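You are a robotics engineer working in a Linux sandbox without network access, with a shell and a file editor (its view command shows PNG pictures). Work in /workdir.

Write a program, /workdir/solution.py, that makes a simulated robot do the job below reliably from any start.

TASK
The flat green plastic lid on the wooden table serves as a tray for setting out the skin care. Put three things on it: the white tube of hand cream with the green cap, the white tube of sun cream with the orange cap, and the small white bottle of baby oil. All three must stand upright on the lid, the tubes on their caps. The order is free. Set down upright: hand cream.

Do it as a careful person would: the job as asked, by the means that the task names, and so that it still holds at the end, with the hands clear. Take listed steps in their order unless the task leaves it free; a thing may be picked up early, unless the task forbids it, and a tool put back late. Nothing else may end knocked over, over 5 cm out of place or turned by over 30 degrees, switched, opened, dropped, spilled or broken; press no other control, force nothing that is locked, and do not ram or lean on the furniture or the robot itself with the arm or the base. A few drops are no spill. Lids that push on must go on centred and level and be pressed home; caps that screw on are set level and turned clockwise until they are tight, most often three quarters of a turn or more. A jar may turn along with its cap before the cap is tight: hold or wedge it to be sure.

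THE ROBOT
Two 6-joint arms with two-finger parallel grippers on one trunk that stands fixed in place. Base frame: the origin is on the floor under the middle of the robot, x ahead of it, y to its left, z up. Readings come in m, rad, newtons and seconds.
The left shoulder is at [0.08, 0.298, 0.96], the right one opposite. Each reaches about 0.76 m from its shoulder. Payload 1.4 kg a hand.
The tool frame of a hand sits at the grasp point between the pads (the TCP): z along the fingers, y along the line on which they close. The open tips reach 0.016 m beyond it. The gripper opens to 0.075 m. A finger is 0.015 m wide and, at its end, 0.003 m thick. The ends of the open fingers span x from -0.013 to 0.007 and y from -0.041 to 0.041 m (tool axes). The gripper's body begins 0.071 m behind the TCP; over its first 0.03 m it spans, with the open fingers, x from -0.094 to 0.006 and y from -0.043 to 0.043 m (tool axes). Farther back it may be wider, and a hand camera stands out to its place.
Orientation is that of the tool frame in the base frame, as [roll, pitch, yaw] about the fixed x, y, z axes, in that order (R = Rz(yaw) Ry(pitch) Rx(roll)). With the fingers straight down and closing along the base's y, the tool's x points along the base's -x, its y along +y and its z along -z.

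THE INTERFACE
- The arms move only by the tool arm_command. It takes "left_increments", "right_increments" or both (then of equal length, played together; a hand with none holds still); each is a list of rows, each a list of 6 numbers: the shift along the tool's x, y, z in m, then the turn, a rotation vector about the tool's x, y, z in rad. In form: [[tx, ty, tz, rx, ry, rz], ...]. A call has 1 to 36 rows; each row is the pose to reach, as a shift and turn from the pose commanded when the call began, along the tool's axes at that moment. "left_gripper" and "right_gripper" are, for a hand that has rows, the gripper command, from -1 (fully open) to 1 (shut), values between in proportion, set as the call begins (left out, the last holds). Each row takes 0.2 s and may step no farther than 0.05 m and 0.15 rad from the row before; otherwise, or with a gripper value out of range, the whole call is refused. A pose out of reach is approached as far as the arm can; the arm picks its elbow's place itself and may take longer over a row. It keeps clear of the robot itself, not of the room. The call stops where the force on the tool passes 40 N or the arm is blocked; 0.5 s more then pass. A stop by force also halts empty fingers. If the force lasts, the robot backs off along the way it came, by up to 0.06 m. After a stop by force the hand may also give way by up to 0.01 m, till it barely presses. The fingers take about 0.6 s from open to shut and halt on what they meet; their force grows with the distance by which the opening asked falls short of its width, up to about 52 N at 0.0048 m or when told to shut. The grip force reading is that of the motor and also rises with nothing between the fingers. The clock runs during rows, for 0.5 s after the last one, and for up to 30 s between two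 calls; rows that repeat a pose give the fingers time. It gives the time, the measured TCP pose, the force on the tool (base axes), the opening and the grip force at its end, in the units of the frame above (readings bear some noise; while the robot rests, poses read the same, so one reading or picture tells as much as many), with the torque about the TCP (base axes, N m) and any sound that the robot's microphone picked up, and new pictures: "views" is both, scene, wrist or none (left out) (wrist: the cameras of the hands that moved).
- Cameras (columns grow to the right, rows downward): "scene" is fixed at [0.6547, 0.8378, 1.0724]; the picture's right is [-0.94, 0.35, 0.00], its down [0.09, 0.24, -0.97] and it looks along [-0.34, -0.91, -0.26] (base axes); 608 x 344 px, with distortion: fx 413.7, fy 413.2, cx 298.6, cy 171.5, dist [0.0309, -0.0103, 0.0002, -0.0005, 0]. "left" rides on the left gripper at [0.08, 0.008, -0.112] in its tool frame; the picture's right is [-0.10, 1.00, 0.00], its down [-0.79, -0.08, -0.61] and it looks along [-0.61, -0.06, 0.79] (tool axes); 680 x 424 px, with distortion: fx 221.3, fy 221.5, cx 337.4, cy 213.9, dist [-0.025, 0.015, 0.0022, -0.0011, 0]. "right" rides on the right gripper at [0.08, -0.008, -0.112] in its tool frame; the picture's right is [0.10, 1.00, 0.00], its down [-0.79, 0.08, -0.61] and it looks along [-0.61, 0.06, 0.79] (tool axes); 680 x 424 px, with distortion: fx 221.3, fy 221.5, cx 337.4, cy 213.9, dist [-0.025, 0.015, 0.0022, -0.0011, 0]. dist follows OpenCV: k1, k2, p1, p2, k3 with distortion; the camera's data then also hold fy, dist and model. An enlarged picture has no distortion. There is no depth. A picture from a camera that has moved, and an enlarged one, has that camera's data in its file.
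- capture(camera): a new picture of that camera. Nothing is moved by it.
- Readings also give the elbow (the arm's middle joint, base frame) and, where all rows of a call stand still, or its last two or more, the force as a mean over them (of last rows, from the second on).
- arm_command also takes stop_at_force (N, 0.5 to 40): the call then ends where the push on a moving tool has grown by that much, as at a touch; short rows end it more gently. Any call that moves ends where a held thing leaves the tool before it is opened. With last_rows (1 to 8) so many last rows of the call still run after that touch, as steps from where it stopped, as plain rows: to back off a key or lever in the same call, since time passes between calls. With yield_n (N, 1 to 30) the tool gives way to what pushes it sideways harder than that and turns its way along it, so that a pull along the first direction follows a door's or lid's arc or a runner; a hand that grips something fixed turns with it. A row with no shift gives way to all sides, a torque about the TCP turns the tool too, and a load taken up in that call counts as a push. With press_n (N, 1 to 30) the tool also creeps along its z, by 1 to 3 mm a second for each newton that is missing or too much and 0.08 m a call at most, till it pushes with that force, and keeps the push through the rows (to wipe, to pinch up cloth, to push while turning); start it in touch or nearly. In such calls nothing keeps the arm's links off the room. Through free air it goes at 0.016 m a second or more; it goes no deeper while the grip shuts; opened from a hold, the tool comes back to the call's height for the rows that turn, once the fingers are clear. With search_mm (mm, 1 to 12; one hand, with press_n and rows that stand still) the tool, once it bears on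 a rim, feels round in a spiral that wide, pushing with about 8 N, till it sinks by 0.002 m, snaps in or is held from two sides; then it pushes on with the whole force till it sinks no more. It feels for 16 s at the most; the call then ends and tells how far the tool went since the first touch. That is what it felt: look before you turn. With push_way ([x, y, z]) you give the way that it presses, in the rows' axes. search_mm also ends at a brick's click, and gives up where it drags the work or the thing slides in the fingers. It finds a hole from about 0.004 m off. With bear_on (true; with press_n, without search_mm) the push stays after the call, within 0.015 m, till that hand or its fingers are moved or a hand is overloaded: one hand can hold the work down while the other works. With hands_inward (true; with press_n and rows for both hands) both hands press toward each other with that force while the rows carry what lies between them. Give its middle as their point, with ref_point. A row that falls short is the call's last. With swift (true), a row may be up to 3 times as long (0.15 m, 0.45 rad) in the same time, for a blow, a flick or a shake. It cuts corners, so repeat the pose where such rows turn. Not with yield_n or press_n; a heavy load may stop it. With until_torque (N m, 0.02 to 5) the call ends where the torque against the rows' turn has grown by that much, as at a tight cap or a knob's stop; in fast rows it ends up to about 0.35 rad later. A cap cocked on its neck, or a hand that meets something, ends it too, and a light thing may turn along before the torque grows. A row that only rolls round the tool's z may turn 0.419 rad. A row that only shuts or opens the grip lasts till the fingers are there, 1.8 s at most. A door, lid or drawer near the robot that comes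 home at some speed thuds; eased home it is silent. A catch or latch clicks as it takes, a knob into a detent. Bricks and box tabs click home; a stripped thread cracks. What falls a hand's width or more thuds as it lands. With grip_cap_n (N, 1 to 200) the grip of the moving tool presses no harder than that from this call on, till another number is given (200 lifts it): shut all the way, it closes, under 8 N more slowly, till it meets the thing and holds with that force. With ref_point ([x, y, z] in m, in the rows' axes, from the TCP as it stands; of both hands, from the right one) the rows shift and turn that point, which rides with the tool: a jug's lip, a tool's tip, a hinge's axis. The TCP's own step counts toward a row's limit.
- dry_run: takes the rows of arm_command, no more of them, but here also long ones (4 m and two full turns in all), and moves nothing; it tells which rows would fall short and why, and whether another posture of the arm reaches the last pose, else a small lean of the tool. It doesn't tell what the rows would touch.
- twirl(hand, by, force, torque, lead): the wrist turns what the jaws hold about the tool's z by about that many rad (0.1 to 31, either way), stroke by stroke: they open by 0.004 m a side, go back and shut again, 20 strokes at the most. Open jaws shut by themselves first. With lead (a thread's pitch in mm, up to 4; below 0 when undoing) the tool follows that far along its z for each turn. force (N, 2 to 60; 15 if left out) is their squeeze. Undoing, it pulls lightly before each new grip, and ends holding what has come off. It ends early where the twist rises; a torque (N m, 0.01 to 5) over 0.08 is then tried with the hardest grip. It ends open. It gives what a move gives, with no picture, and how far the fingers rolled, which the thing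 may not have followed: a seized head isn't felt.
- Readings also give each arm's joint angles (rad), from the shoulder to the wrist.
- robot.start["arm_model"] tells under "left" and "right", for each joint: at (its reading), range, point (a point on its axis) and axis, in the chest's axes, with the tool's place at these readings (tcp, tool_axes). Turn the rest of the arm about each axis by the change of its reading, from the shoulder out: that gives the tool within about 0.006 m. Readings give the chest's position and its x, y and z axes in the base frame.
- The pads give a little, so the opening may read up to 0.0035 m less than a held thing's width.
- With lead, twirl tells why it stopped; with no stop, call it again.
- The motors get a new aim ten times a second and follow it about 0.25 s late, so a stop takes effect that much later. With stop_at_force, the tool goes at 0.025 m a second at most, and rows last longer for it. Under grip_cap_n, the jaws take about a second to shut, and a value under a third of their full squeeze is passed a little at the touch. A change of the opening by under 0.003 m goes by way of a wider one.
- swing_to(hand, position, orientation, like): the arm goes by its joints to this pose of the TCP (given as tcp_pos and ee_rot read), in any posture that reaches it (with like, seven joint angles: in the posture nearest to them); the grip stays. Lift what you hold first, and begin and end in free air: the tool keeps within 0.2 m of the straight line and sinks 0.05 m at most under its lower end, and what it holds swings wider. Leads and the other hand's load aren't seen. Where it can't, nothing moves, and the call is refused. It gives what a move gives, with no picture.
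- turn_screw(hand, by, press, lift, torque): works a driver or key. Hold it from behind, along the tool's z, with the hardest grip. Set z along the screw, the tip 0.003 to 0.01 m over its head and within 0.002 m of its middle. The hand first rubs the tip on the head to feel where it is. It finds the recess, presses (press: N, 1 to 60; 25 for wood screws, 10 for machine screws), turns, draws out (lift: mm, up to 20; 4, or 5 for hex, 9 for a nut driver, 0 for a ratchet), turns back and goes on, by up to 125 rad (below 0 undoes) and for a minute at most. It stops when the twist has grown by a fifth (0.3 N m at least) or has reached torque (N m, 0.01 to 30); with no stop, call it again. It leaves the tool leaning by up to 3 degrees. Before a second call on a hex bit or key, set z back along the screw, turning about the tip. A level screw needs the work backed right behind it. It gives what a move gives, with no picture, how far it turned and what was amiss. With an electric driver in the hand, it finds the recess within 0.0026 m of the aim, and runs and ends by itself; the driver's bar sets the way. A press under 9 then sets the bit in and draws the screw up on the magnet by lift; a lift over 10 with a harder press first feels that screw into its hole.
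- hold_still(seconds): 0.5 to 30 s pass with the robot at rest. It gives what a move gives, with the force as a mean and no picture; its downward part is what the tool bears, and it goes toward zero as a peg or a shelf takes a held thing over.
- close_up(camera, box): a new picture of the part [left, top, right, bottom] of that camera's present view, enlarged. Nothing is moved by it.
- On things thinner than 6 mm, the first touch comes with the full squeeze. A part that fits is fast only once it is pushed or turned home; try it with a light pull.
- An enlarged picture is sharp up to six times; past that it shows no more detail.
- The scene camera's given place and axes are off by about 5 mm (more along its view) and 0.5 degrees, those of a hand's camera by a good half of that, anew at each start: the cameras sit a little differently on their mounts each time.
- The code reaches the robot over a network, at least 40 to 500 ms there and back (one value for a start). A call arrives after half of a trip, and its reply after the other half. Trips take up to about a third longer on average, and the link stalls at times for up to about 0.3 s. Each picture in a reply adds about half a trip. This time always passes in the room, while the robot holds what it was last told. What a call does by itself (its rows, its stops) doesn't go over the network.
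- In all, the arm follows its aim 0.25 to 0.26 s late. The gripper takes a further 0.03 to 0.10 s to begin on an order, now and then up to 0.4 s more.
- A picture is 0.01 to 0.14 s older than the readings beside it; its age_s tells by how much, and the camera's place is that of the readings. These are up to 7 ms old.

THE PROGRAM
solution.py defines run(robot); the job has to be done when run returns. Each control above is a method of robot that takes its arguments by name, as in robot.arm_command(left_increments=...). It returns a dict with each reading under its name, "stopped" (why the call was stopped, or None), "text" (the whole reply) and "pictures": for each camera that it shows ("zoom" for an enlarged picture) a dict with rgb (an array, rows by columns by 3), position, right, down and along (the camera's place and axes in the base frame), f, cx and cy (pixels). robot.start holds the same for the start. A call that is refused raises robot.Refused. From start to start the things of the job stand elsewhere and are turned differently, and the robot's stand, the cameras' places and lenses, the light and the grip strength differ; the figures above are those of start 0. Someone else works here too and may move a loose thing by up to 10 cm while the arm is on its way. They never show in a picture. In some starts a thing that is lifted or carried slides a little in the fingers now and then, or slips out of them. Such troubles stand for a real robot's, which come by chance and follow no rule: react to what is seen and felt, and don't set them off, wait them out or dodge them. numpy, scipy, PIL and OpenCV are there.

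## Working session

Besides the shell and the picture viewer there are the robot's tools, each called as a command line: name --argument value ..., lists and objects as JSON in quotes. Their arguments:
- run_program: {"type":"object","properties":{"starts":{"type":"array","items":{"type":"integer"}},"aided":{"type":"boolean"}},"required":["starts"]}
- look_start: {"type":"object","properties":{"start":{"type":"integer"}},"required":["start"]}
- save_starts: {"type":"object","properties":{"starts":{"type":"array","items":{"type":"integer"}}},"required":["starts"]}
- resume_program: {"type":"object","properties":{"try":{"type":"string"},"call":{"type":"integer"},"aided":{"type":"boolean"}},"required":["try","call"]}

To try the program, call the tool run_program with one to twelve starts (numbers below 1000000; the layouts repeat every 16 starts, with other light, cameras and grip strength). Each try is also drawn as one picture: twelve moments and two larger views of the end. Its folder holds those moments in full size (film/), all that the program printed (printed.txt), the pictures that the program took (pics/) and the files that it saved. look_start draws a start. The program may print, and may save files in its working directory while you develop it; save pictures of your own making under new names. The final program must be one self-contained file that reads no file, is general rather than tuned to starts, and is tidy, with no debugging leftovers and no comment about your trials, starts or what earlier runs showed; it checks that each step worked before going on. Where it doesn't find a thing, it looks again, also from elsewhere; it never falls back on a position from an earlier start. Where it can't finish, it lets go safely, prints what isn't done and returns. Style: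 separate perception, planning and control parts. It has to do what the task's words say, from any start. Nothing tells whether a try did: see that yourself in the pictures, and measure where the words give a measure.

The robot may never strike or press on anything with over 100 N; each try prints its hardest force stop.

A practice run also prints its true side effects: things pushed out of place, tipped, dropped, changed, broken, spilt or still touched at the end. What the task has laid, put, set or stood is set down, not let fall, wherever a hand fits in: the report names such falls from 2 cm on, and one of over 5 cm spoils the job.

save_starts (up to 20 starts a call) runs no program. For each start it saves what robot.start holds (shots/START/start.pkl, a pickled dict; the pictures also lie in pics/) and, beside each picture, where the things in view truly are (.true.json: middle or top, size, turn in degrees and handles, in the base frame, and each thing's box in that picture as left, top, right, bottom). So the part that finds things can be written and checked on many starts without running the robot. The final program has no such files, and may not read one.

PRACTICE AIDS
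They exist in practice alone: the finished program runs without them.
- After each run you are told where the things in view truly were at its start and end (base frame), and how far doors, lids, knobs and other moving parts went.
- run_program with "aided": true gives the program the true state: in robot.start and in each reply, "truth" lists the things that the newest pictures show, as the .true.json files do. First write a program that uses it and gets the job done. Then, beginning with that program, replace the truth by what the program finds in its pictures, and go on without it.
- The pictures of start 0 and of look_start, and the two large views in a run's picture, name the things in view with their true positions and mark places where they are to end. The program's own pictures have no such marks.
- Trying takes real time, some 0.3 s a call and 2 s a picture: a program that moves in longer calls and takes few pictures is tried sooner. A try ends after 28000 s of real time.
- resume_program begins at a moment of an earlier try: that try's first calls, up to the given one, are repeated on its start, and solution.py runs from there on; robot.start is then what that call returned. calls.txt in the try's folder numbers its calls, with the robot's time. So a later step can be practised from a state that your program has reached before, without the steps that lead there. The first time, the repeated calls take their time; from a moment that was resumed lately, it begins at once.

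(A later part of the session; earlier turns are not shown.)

View /workdir/dev/z.png

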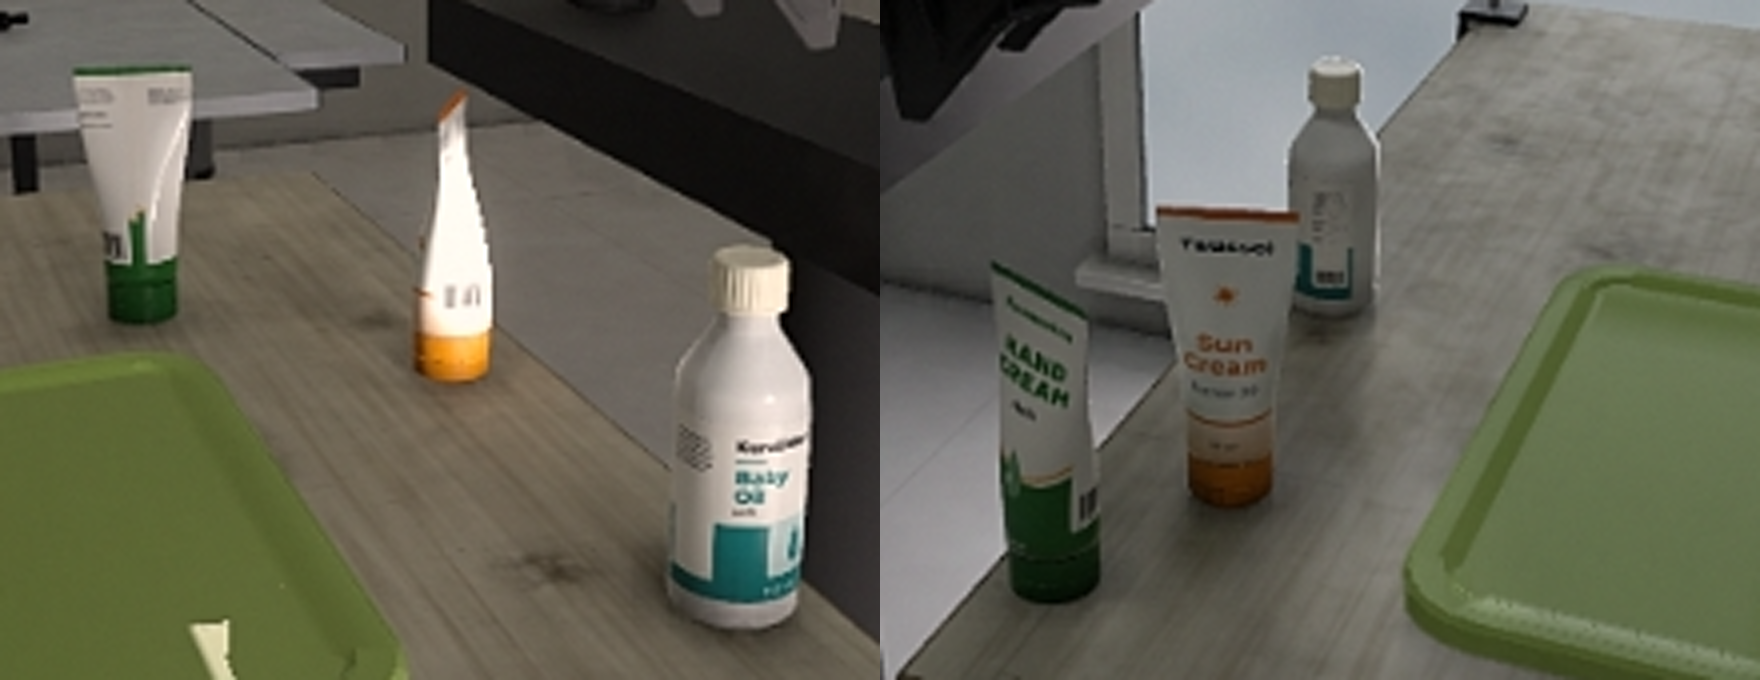

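```bash
cd /workdir; cat > dev/kin.py <<'E'
import numpy as np, pickle
from scipy.spatial.transform import Rotation as Rot
def rotm(v):
    a=np.linalg.norm(v)
    if a<1e-12: return np.eye(3)
    k=np.asarray(v)/a
    K=np.array([[0,-k[2],k[1]],[k[2],0,-k[0]],[-k[1],k[0],0]])
    return np.eye(3)+np.sin(a)*K+(1-np.cos(a))*K@K
class Arm:
    def __init__(s,start,side):
        m=start['arm_model'][side]
        s.idx=[0,1,3,4,5,6]
        c=np.array(start['chest position'])
        s.at=np.array(m['at'])[s.idx]; s.rng=np.array(m['range'])[s.idx]
        s.pt=np.array(m['point'])[s.idx]+c; ax=np.array(m['axis'])[s.idx]; s.ax=ax/np.linalg.norm(ax,axis=1)[:,None]
        s.tcp=np.array(m['tcp'])+c; s.R=np.array(m['tool_axes']).T
    def fk(s,q):
        R=np.eye(3);t=np.zeros(3);P=[];A=[]
        for i in range(6):
            P.append(R@s.pt[i]+t);A.append(R@s.ax[i])
            Ri=rotm(s.ax[i]*(q[i]-s.at[i]))
            t=t+R@(s.pt[i]-Ri@s.pt[i]);R=R@Ri
        return R@s.tcp+t,R@s.R,np.array(P),np.array(A)
    def ik(s,p,R,q0=None,margin=0.03):
        q=(s.at if q0 is None else q0).copy()
        for it in range(80):
            pp,RR,P,A=s.fk(q)
            e=np.r_[p-pp,0.2*Rot.from_matrix(R@RR.T).as_rotvec()]
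            if np.linalg.norm(e)<2e-4: return q
            J=np.vstack([np.cross(A,pp-P).T,0.2*A.T])
            dq=J.T@np.linalg.solve(J@J.T+1e-5*np.eye(6),e)
            dq*=min(1,0.3/np.abs(dq).max())
            q=np.clip(q+dq,s.rng[:,0]+margin,s.rng[:,1]-margin)
        return None
def toolR(az,tilt):
    z=np.array([np.sin(tilt)*np.cos(az),np.sin(tilt)*np.sin(az),-np.cos(tilt)])
    y=np.array([-np.sin(az),np.cos(az),0])
    return np.c_[np.cross(y,z),y,z]
if __name__=='__main__':
    d=pickle.load(open('shots/0/start.pkl','rb'))
    a=Arm(d,'left')
    print(a.R, Rot.from_euler('xyz',d['left_ee_rot']).as_matrix())
    np.set_printoptions(precision=2,suppress=True)
    for tilt in [0,20,30,35,40,45,50,60]:
      for dev in [0,30,45,60,90]:
        ok=[]
        for r in np.arange(0.2,0.8,0.01):
            q=a.ik(np.array([0.06+r,0.3,0.85]),toolR(np.radians(dev),np.radians(tilt)))
            if q is not None: ok.append((r,q))
        if ok: print(tilt,dev,round(ok[0][0],2),round(ok[-1][0],2),ok[0][1],ok[-1][1])
E
python3 dev/kin.py
```

```text
[[-0.9999  0.0015  0.0126]
 [ 0.0015  1.      0.0031]
 [-0.0126  0.0031 -0.9999]] [[-0.99992464  0.00254952  0.01200891]
 [ 0.00259246  0.9999903   0.00356152]
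 [-0.01199971  0.00359239 -0.99992155]]
0 0 0.2 0.47 [0.   0.04 2.33 0.77 1.57 0.  ] [0.   1.17 0.53 1.44 1.57 0.  ]
0 30 0.2 0.47 [-0.09  0.02  2.35  0.77  1.57  0.43] [-0.04  1.11  0.65  1.38  1.57  0.48]
0 45 0.2 0.48 [-0.13 -0.    2.37  0.77  1.57  0.65] [-0.06  1.15  0.58  1.42  1.57  0.72]
0 60 0.2 0.49 [-0.17 -0.03  2.4   0.77  1.57  0.88] [-0.07  1.16  0.54  1.43  1.57  0.97]
0 90 0.2 0.51 [-0.22 -0.11  2.48  0.78  1.57  1.35] [-0.09  1.15  0.58  1.42  1.57  1.48]
20 0 0.2 0.56 [ 0.   -0.32  2.62  0.49  1.57  0.  ] [0.   1.28 0.31 1.2  1.57 0.  ]
20 30 0.2 0.55 [ 0.04 -0.29  2.6   0.53  1.76  0.54] [0.01 1.18 0.5  1.15 1.75 0.51]
20 45 0.2 0.54 [ 0.06 -0.26  2.58  0.59  1.83  0.81] [0.02 1.14 0.59 1.17 1.82 0.78]
20 60 0.2 0.53 [ 0.07 -0.23  2.55  0.66  1.88  1.09] [0.03 1.12 0.61 1.24 1.88 1.05]
20 90 0.2 0.51 [ 0.08 -0.14  2.47  0.83  1.92  1.65] [0.03 1.14 0.57 1.44 1.92 1.6 ]
30 0 0.2 0.6 [ 0.   -0.51  2.77  0.35  1.57  0.  ] [0.   1.21 0.49 0.92 1.57 0.  ]
30 30 0.2 0.59 [ 0.14 -0.44  2.73  0.43  1.88  0.59] [0.04 1.23 0.44 1.02 1.84 0.5 ]
30 45 0.2 0.57 [ 0.19 -0.36  2.67  0.52  2.    0.9 ] [0.06 1.15 0.6  1.03 1.95 0.77]
30 60 0.2 0.55 [ 0.22 -0.27  2.6   0.64  2.07  1.22] [0.07 1.13 0.62 1.15 2.04 1.06]
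30 90 0.2 0.5 [ 0.22 -0.07  2.44  0.9   2.08  1.83] [0.09 1.09 0.7  1.41 2.09 1.67]
35 0 0.2 0.62 [ 0.   -0.61  2.85  0.29  1.57  0.  ] [0.   1.21 0.53 0.79 1.57 0.  ]
35 30 0.2 0.61 [ 0.2  -0.51  2.79  0.38  1.96  0.62] [0.05 1.27 0.39 0.95 1.89 0.49]
35 45 0.2 0.59 [ 0.26 -0.39  2.71  0.49  2.09  0.95] [0.08 1.23 0.47 1.02 2.02 0.76]
35 60 0.2 0.56 [ 0.29 -0.27  2.62  0.63  2.16  1.29] [0.1  1.14 0.61 1.1  2.12 1.06]
35 90 0.2 0.5 [ 0.29 -0.03  2.42  0.94  2.15  1.92] [0.12 1.12 0.65 1.45 2.18 1.71]
40 0 0.2 0.64 [ 0.   -0.72  2.92  0.24  1.57  0.  ] [0.   1.21 0.56 0.67 1.57 0.  ]
40 30 0.2 0.63 [ 0.26 -0.57  2.84  0.33  2.04  0.65] [0.06 1.36 0.24 0.93 1.94 0.47]
40 45 0.2 0.6 [ 0.34 -0.42  2.75  0.46  2.19  1.01] [0.09 1.18 0.6  0.88 2.09 0.75]
40 60 0.2 0.57 [ 0.37 -0.25  2.64  0.63  2.26  1.37] [0.12 1.16 0.61 1.05 2.2  1.06]
40 90 0.2 0.49 [0.35 0.03 2.4  0.99 2.22 2.02] [0.15 1.08 0.76 1.43 2.26 1.76]
45 0 0.2 0.66 [ 0.   -0.84  2.99  0.2   1.57  0.  ] [0.   1.23 0.57 0.56 1.57 0.  ]
45 30 0.2 0.64 [ 0.33 -0.62  2.9   0.28  2.13  0.68] [0.08 1.22 0.58 0.66 1.98 0.45]
45 45 0.2 0.62 [ 0.42 -0.42  2.79  0.43  2.29  1.07] [0.11 1.26 0.46 0.86 2.15 0.72]
45 60 0.2 0.58 [ 0.45 -0.22  2.65  0.64  2.35  1.46] [0.14 1.18 0.61 1.   2.29 1.05]
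45 90 0.25 0.49 [0.33 0.24 2.19 1.02 2.3  2.03] [0.17 1.12 0.7  1.49 2.34 1.82]
50 0 0.23 0.68 [ 0.   -0.66  3.01 -0.09  1.57  0.  ] [0.   1.27 0.55 0.46 1.57 0.  ]
50 30 0.2 0.66 [ 0.41 -0.66  2.95  0.23  2.23  0.72] [0.09 1.27 0.51 0.58 2.02 0.42]
50 45 0.2 0.63 [ 0.49 -0.41  2.82  0.41  2.39  1.14] [0.12 1.23 0.58 0.7  2.22 0.69]
50 60 0.2 0.59 [ 0.52 -0.17  2.65  0.66  2.44  1.56] [0.16 1.2  0.6  0.94 2.37 1.03]
50 90 0.32 0.48 [0.3  0.49 1.87 1.12 2.39 2.02] [0.2  1.1  0.77 1.5  2.42 1.88]
60 0 0.29 0.72 [ 0.   -0.21  3.01 -0.7   1.57  0.  ] [0.   1.45 0.3  0.35 1.57 0.  ]
60 30 0.23 0.69 [ 0.46 -0.46  3.02 -0.19  2.37  0.64] [0.1  1.31 0.55 0.33 2.1  0.35]
60 45 0.2 0.66 [ 0.65 -0.32  2.86  0.38  2.6   1.31] [0.15 1.31 0.52 0.51 2.34 0.6 ]
60 60 0.2 0.61 [ 0.65 -0.02  2.63  0.75  2.6   1.82] [0.19 1.25 0.6  0.78 2.53 0.97]
```

```bash
cd /workdir; cat > dev/lib.py <<'E'
import numpy as np, pickle, cv2, os
from scipy.spatial.transform import Rotation as Rot
np.set_printoptions(precision=4,suppress=True,linewidth=200)
def toolR(az,tilt):
    az=np.radians(az);tilt=np.radians(tilt)
    z=np.array([np.sin(tilt)*np.cos(az),np.sin(tilt)*np.sin(az),-np.cos(tilt)])
    y=np.array([-np.sin(az),np.cos(az),0])
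    return np.c_[np.cross(y,z),y,z]
class X:
    def __init__(s,robot):
        s.r=robot; s.last=robot.start; s.log=[]; s.truth={}
        s.cmd={h:s.pose(h) for h in ('left','right')}
        s.note('start',robot.start)
    def note(s,tag,rep):
        if 'left_tcp_pos' in rep: s.last=rep
        for t in rep.get('truth') or []: s.truth[t['name']]=t
        s.log.append((tag,rep)); return rep
    def pose(s,h):
        return np.array(s.last[h+'_tcp_pos']),Rot.from_euler('xyz',s.last[h+'_ee_rot']).as_matrix()
    def move(s,h,p,R=None,step=0.03,tag='',hold=0,**kw):
        p0,R0=s.cmd[h]
        if R is None: R=R0
        p=np.array(p,float)
        d=R0.T@(p-p0); w=Rot.from_matrix(R0.T@R).as_rotvec()
        n=int(max(1,np.ceil(np.linalg.norm(d)/step),np.ceil(np.linalg.norm(w)/0.12)))
        rows=[list(map(float,np.r_[d,w]*(i+1)/n)) for i in range(n)]
        rows+= [rows[-1]]*hold
        if 'grip' in kw: kw[h+'_gripper']=kw.pop('grip')
        rep=s.note(tag,s.r.arm_command(**{h+'_increments':rows},**kw))
        s.cmd[h]=(p,R)
        pm,Rm=s.pose(h)
        print(tag,h,'t',rep['t'],'cmd',p,'err',(pm-p)*1000,'rot',np.degrees(Rot.from_matrix(Rm@R.T).as_rotvec()).round(1),'F',rep[h+'_wrist_force'],'gap',rep[h+'_finger_gap'],rep[h+'_gripper_force'],rep['stopped'])
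        return rep
    def show(s,*names):
        for n,t in s.truth.items():
            if any(k in n for k in names): print('    ',n,t['centre'],t['yaw'],t['tilt'],t['foot_top_z'])
    def save(s,name='log.pkl'):
        pickle.dump(s.log,open(name,'wb'))
E
cat > dev/e1.py <<'E'
def run(robot):
    print(os.getcwd(), os.listdir('.'), os.path.exists('/workdir/dev'))
    x=X(robot)
    print(robot.start.keys()); print(robot.start['truth'])
    r=x.note('z',robot.close_up(camera='scene',box=[200,135,270,220])); print(r['text'], {k:v for k,v in r['pictures']['zoom'].items() if k!='rgb'}, r['pictures']['zoom']['rgb'].shape, r.keys())
    x.note('z',robot.close_up(camera='scene',box=[280,140,350,230]))
    x.note('z',robot.close_up(camera='scene',box=[340,180,430,295]))
    x.note('z',robot.close_up(camera='scene',box=[300,20,460,160]))
    h='left'
    T=np.array([0.489,-0.029,0.752])
    R=toolR(-13,40)
    x.move(h,[0.3,0.2,1.05],toolR(-20,10),tag='up',views='both')
    r=x.move(h,T+[0,0,0.1]-R[:,2]*0.2,R,tag='pre',views='both'); print(r['text'])
    x.move(h,T+[0,0,0.1]-R[:,2]*0.10,R,tag='pre2',views='both')
    x.move(h,T+[0,0,0.1]-R[:,2]*0.05,R,tag='pre3',views='both',step=0.02)
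    x.show('hand')
    r=x.note('z',robot.close_up(camera='left',box=[240,60,440,360])); print({k:v for k,v in r['pictures']['zoom'].items() if k!='rgb'}, r['pictures']['zoom']['rgb'].shape)
    x.note('z',robot.close_up(camera='scene',box=[170,60,370,230]))
    x.save()
E
cat dev/lib.py dev/e1.py > solution.py
```

```text
(no output)
```

run_program --starts '[0]' --aided true

```text
start 0: the program ran to its end; ended at 8 s after 10 calls; force stops 0; side effects: none; picture: runs/002_start0/film.png
truly, at the start (base frame, m): hand cream tube middle [0.489, -0.029, 0.822], turned -13.0 degrees; green box lid middle [0.6, 0.228, 0.759], turned -90.0 degrees; sun cream tube middle [0.358, 0.105, 0.822], turned 57.0 degrees; baby oil bottle middle [0.346, 0.356, 0.818], turned -167.0 degrees; lid middle [0.346, 0.356, 0.879], turned -167.0 degrees; clamp light button middle [0.253, 0.573, 0.846], slid to -0.0 (shut 0.0, open 0.003)
truly, at the end (base frame, m): hand cream tube middle [0.489, -0.029, 0.822], turned -13.0 degrees; green box lid middle [0.6, 0.228, 0.759], turned -90.0 degrees; sun cream tube middle [0.358, 0.105, 0.822], turned 57.0 degrees; baby oil bottle middle [0.346, 0.356, 0.818], turned -167.0 degrees; lid middle [0.346, 0.356, 0.879], turned -167.0 degrees
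truly, parts that move: clamp light button slides from 0 (shut) to 3 (open) mm: -0 at the start, -0 to -0 on the way, -0 at the end
, 0.04, 0.14], 'yaw': 57.0, 'tilt': 0, 'foot_top_z': [0.752, 0.892]}, {'name': 'baby oil bottle', 'centre': [0.346, 0.356, 0.818], 'size': [0.048, 0.048, 0.133], 'yaw': -167.0, 'tilt': 0, 'foot_top_z': [0.752, 0.885]}, {'name': 'lid', 'centre': [0.346, 0.356, 0.879], 'size': [0.028, 0.028, 0.018], 'yaw': -167.0, 'tilt': 0, 'foot_top_z': [0.87, 0.888]}, {'name': 'clamp light button', 'centre': [0.253, 0.573, 0.846], 'moves': 'slides', 'axis': [0.0, 0.0, -1.0], 'now': -0.0, 'shut_open': [0.0, 0.003]}]
4.06 times; it has an f, cx and cy of its own {'position': array([0.6547, 0.8378, 1.0724]), 'right': array([-0.9369,  0.3495,  0.    ]), 'down': array([ 0.0894,  0.2396, -0.9668]), 'along': array([-0.3379, -0.9058, -0.2557]), 'f': 1680.9, 'cx': 561.9, 'cy': 148.2, 'age_s': 0.028} (346, 608, 3) dict_keys(['stopped', 'text', '4.06 times; it has an f, cx and cy of its own', 'truth', 'pictures'])
up left t 2.4 cmd [0.3  0.2  1.05] err [ 0.  -0.9 -1. ] rot [-0.2  0.2  0.8] F [-3.1, 1.7, -3.2] gap 0.0751 0.1 None
pre left t 4.8 cmd [ 0.3637 -0.0001  1.0052] err [-2.3374  3.6808 -0.2089] rot [ 0.4  0.5 -0.3] F [-1.4, 3.7, 0.4] gap 0.0751 0.0 None
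t: 4.8
left_tcp_pos: [0.3614, 0.0036, 1.005]
left_ee_rot: [3.135, 0.688, 2.906]
left_wrist_force: [-1.4, 3.7, 0.4]
left_torque: [0.05, 0.11, -0.1]
left_finger_gap: 0.0751
left_gripper_force: 0.0
left_joint angles: [0.881, 0.195, 0.0, 1.597, 0.773, 1.969, 0.529]
left_elbow: [0.1049, 0.247, 1.2193]
right_tcp_pos: [0.3062, -0.384, 0.9661]
right_ee_rot: [-3.129, -0.003, 3.135]
right_wrist_force: [0.1, -0.2, 0.2]
right_torque: [0.0, 0.01, 0.01]
right_finger_gap: 0.0748
right_gripper_force: 0.0
right_joint angles: [-0.276, 0.115, 0.0, 1.759, 1.267, 1.585, -0.269]
right_elbow: [0.1066, -0.3127, 1.2235]
left joints allow a turn about the tool's z of: [2.618, -1.571]
chest position: [0.0, 0.0001, 0.96]
chest axes: [[1.0, 0.0, 0.0], [0.0, 1.0, 0.0], [0.0, 0.0, 1.0]]
pre2 left t 6.4 cmd [ 0.4264 -0.0145  0.9286] err [-3.4687  2.9404 -1.1044] rot [0.5 0.3 0.4] F [-4.5, 4.5, -1.6] gap 0.0751 0.0 None
pre3 left t 7.8 cmd [ 0.4577 -0.0218  0.8903] err [-2.9843  2.3702  1.0978] rot [0.4 0.1 0.4] F [-4.4, 3.6, -0.4] gap 0.0751 0.1 None
     hand cream tube [0.489, -0.029, 0.822] -13.0 0 [0.752, 0.892]
{'position': array([0.3269, 0.0176, 0.9253]), 'right': array([0.2907, 0.9544, 0.0684]), 'down': array([ 0.1882, -0.1272,  0.9738]), 'along': array([ 0.9381, -0.2702, -0.2166]), 'f': 309.0, 'cx': 335.8, 'cy': 218.3, 'age_s': 0.044} (423, 680, 3)
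```

```bash
cd /workdir; ls -R runs/002_start0 | head -60; head -c 600 runs/002_start0/printed.txt; cat runs/002_start0/calls.txt | cut -c1-200
```

```text
runs/002_start0:
calls.txt
film
film.png
log.pkl
pics
printed.txt
solution.py

runs/002_start0/film:
00_0s.png
01_0s.png
02_2s.png
03_2s.png
04_5s.png
05_5s.png
06_6s.png
07_6s.png
08_8s.png
09_8s.png
10_8s.png
11_8s.png

runs/002_start0/pics:
000_left.json
000_left.png
000_right.json
000_right.png
000_scene.json
000_scene.png
001_zoom.json
001_zoom.png
002_zoom.json
002_zoom.png
003_zoom.json
003_zoom.png
004_zoom.json
004_zoom.png
005_left.json
005_left.png
005_scene.json
005_scene.png
006_left.json
006_left.png
006_scene.json
006_scene.png
007_left.json
007_left.png
007_scene.json
007_scene.png
008_left.json
008_left.png
008_scene.json
008_scene.png
009_zoom.json
009_zoom.png
010_zoom.json
010_zoom.png
/workdir/runs/002_start0 ['.link', 'solution.py', 'printed.txt', 'pics'] True
dict_keys(['stopped', 'text', 't', 'left_tcp_pos', 'left_ee_rot', 'left_wrist_force', 'left_torque', 'left_finger_gap', 'left_gripper_force', 'left_joint angles', 'left_elbow', 'right_tcp_pos', 'right_ee_rot', 'right_wrist_force', 'right_torque', 'right_finger_gap', 'right_gripper_force', 'right_joint angles', 'right_elbow', 'chest position', 'chest axes', 'truth', 'pictures', 'arm_model'])
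[{'name': 'hand cream tube', 'centre': [0.489, -0.029, 0.822], 'size': [0.062, 0.04, 0.14], 'yaw': -13.0, 'tilt': 0, 'foot_top_z1 0.1 s close_up
2 0.4 s close_up
3 0.6 s close_up
4 0.8 s close_up
5 2.4 s arm_command
6 4.8 s arm_command
7 6.4 s arm_command
8 7.8 s arm_command
9 8.1 s close_up
10 8.3 s close_up
```

View /workdir/runs/002_start0/film.png

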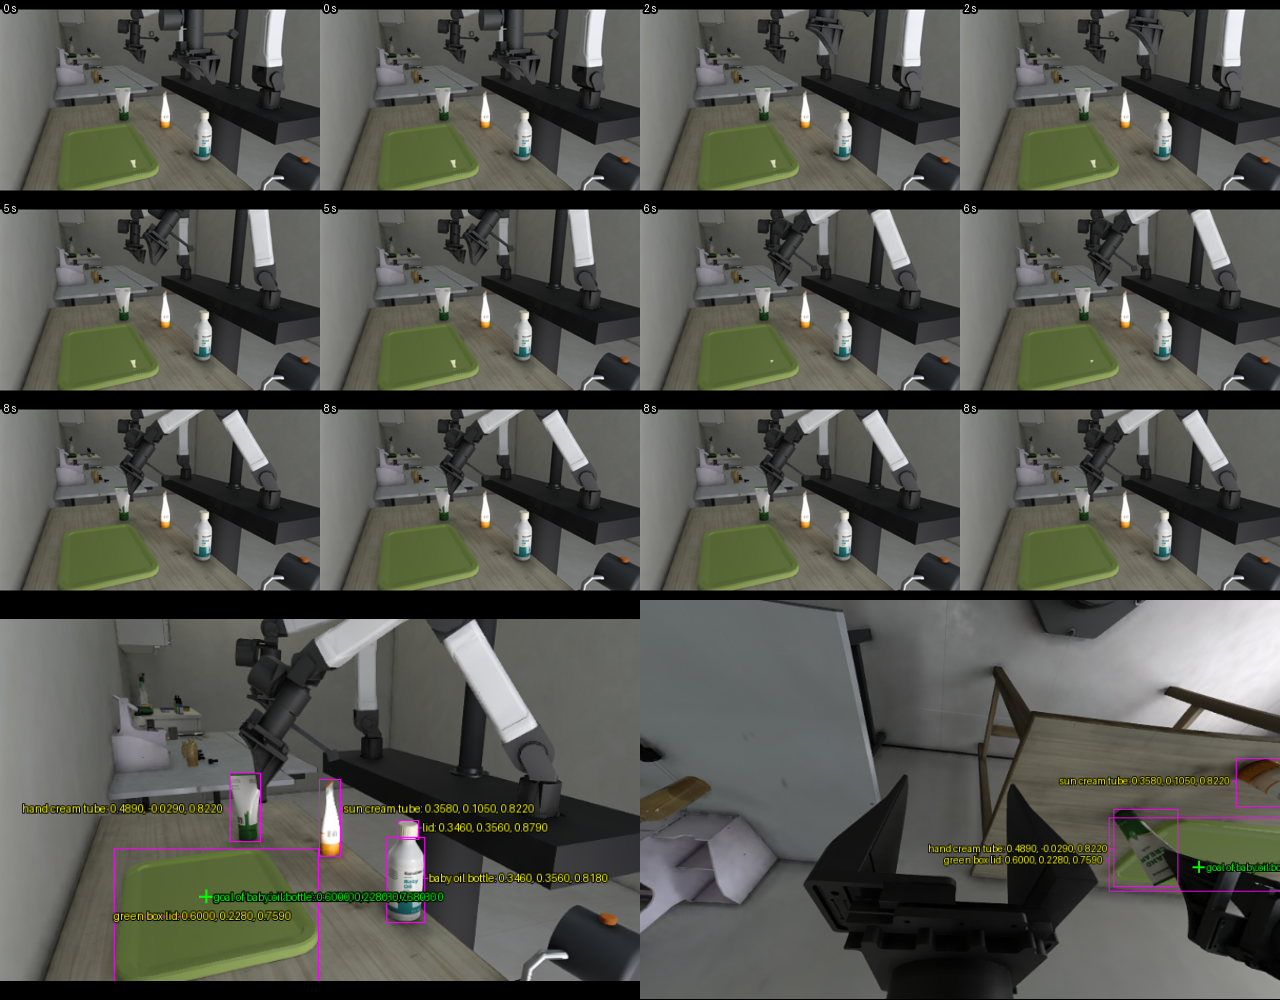

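```bash
cd /workdir; cat > dev/sheet.py <<'E'
import sys, cv2, numpy as np, glob
def sheet(ims,cols,out,scale=1.0):
    H=max(i.shape[0] for i in ims); W=max(i.shape[1] for i in ims)
    ims=[cv2.copyMakeBorder(i,0,H-i.shape[0],0,W-i.shape[1],0) for i in ims]
    while len(ims)%cols: ims.append(np.zeros_like(ims[0]))
    M=np.vstack([np.hstack(ims[i:i+cols]) for i in range(0,len(ims),cols)])
    if scale!=1: M=cv2.resize(M,None,fx=scale,fy=scale,interpolation=cv2.INTER_AREA)
    cv2.imwrite(out,M)
if __name__=='__main__':
    run=sys.argv[1]; cols=int(sys.argv[2]); scale=float(sys.argv[3]); ims=[]
    for n in sys.argv[4:]:
        for f in sorted(glob.glob(f'{run}/pics/{n}*.png')):
            im=cv2.imread(f); cv2.putText(im,f.split('/')[-1][:-4],(5,20),0,0.6,(0,0,255),2); ims.append(im)
    sheet(ims,cols,'dev/z.png',scale)
E
python3 dev/sheet.py runs/002_start0 2 1 001 003 004 010 006_left 007_left 008_left 009
```

```text
(no output)
```

View /workdir/dev/z.png

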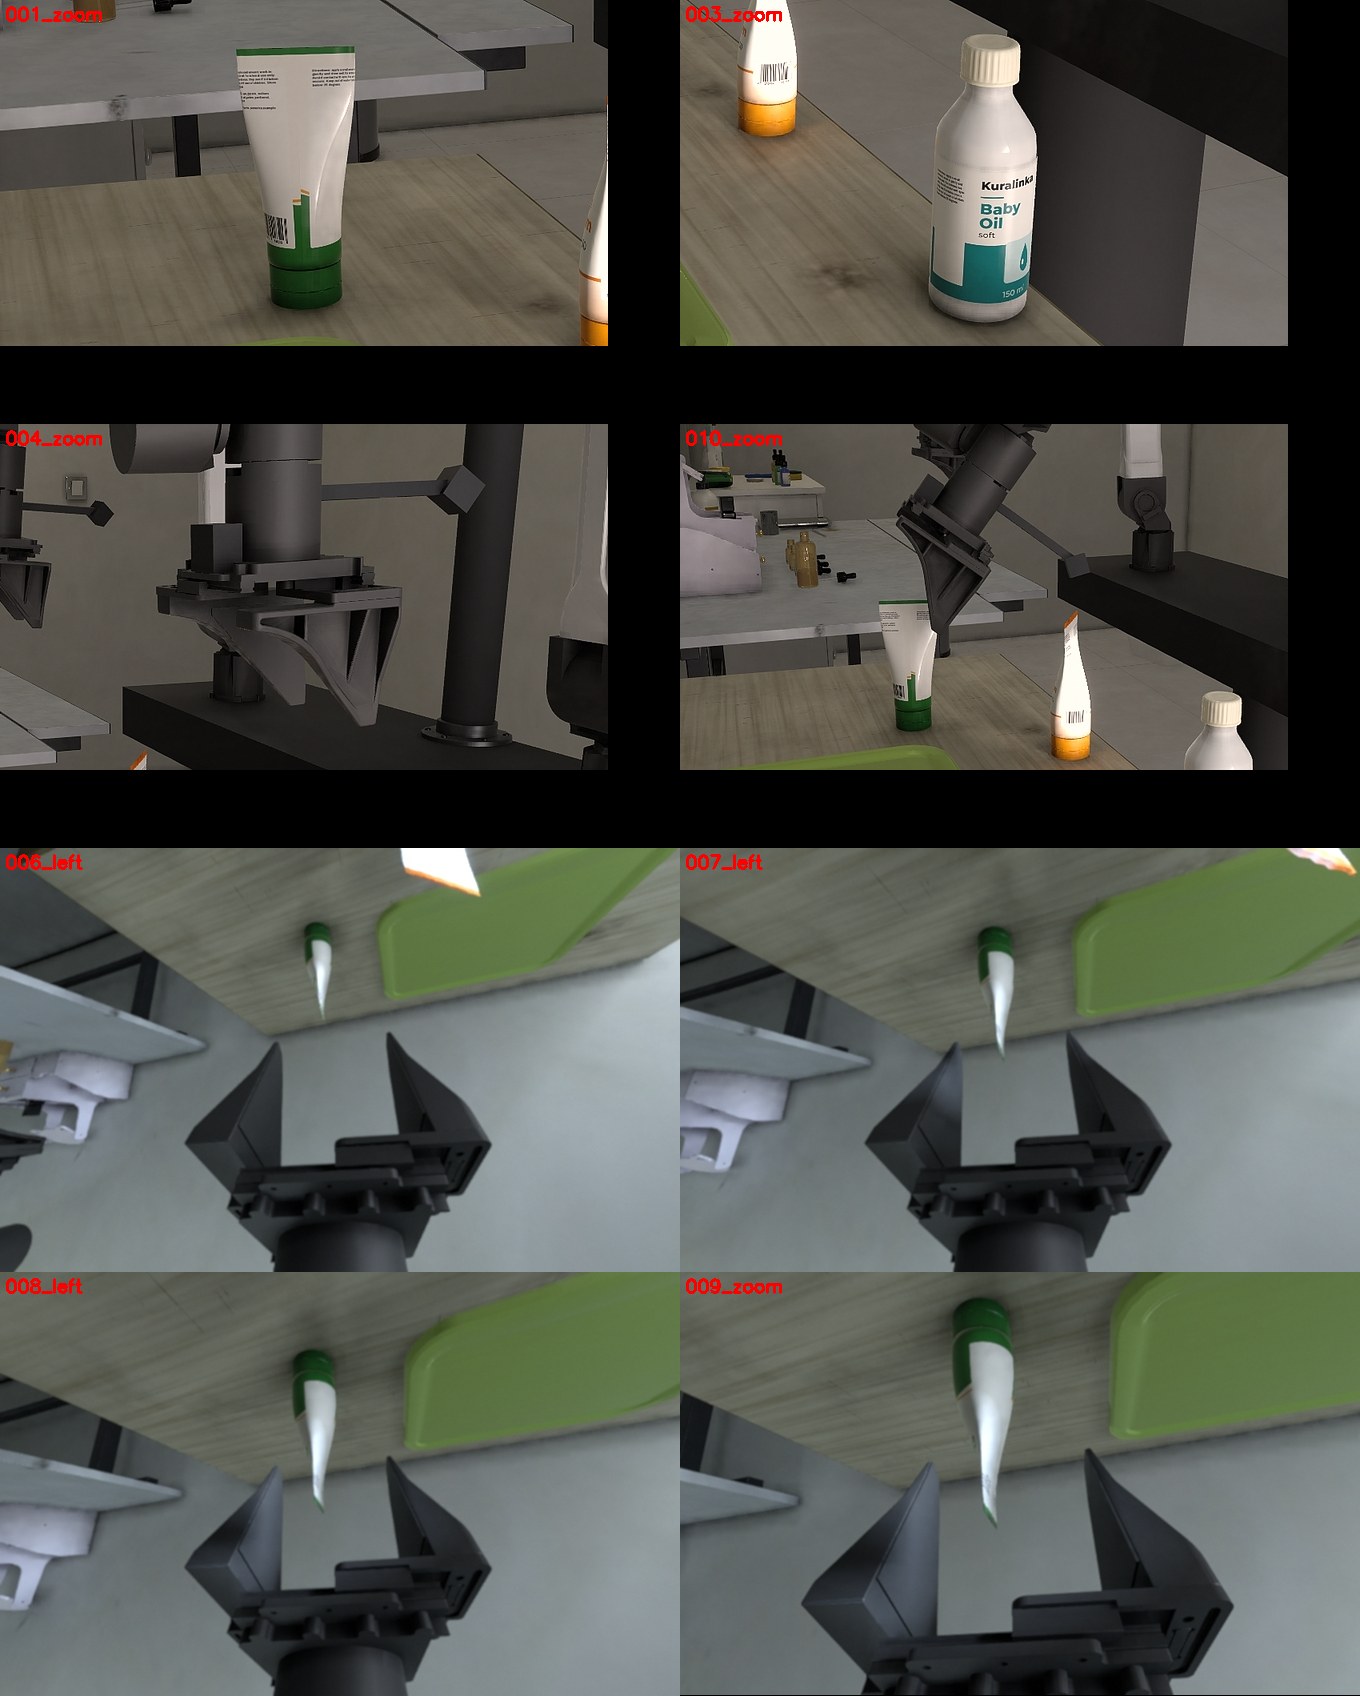

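```bash
cd /workdir; cat > dev/shape.py <<'E'
import pickle, numpy as np, cv2
L=pickle.load(open('runs/002_start0/log.pkl','rb'))
def proj(p,X):
    d=X-p['position']; z=d@p['along']
    return np.stack([p['cx']+p['f']*(d@p['right'])/z,p['cy']+p['f']*(d@p['down'])/z],-1)
def rect(p,c,u,W=0.04,z0=-0.015,z1=0.15,k=6000):
    us=np.arange(-W,W,1/k); zs=np.arange(z1,z0,-1/k)
    X=c+us[None,:,None]*u+zs[:,None,None]*np.array([0,0,1])
    uv=proj(p,X).astype(np.float32)
    im=cv2.remap(np.array(p['rgb'])[:,:,::-1].copy(),uv[...,0],uv[...,1],cv2.INTER_CUBIC)
    im=(255*(im/255)**0.7).astype(np.uint8)
    for z in np.arange(0,0.15,0.01):
        y=int((z1-z)*k); cv2.line(im,(0,y),(im.shape[1],y),(255,0,0),1); cv2.putText(im,str(round(z*1000)),(0,y),0,0.5,(0,0,255),1)
    for x in np.arange(-0.03,0.031,0.01):
        cv2.line(im,(int((x+W)*k),0),(int((x+W)*k),2000),(255,0,0),1)
    return im
ims=[]
for i,c in [(1,[0.489,-0.029,0.752]),(2,[0.358,0.105,0.752]),(3,[0.346,0.356,0.752])]:
    p=L[i][1]['pictures']['zoom']; c=np.array(c); d=c-p['position']; u=np.array([d[1],-d[0],0]);u/=np.linalg.norm(u)
    print(np.degrees(np.arctan2(d[1],d[0])), np.degrees(np.arctan2(d[2],np.hypot(d[0],d[1]))))
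    ims.append(rect(p,c,u,W=0.045))
cv2.imwrite('dev/z.png',np.hstack(ims))
E
python3 dev/shape.py
```

```text
-100.82226099299231 -19.953997565140416
-112.04230496483267 -22.061179039237473
-122.6485923039012 -29.245861467579317
```

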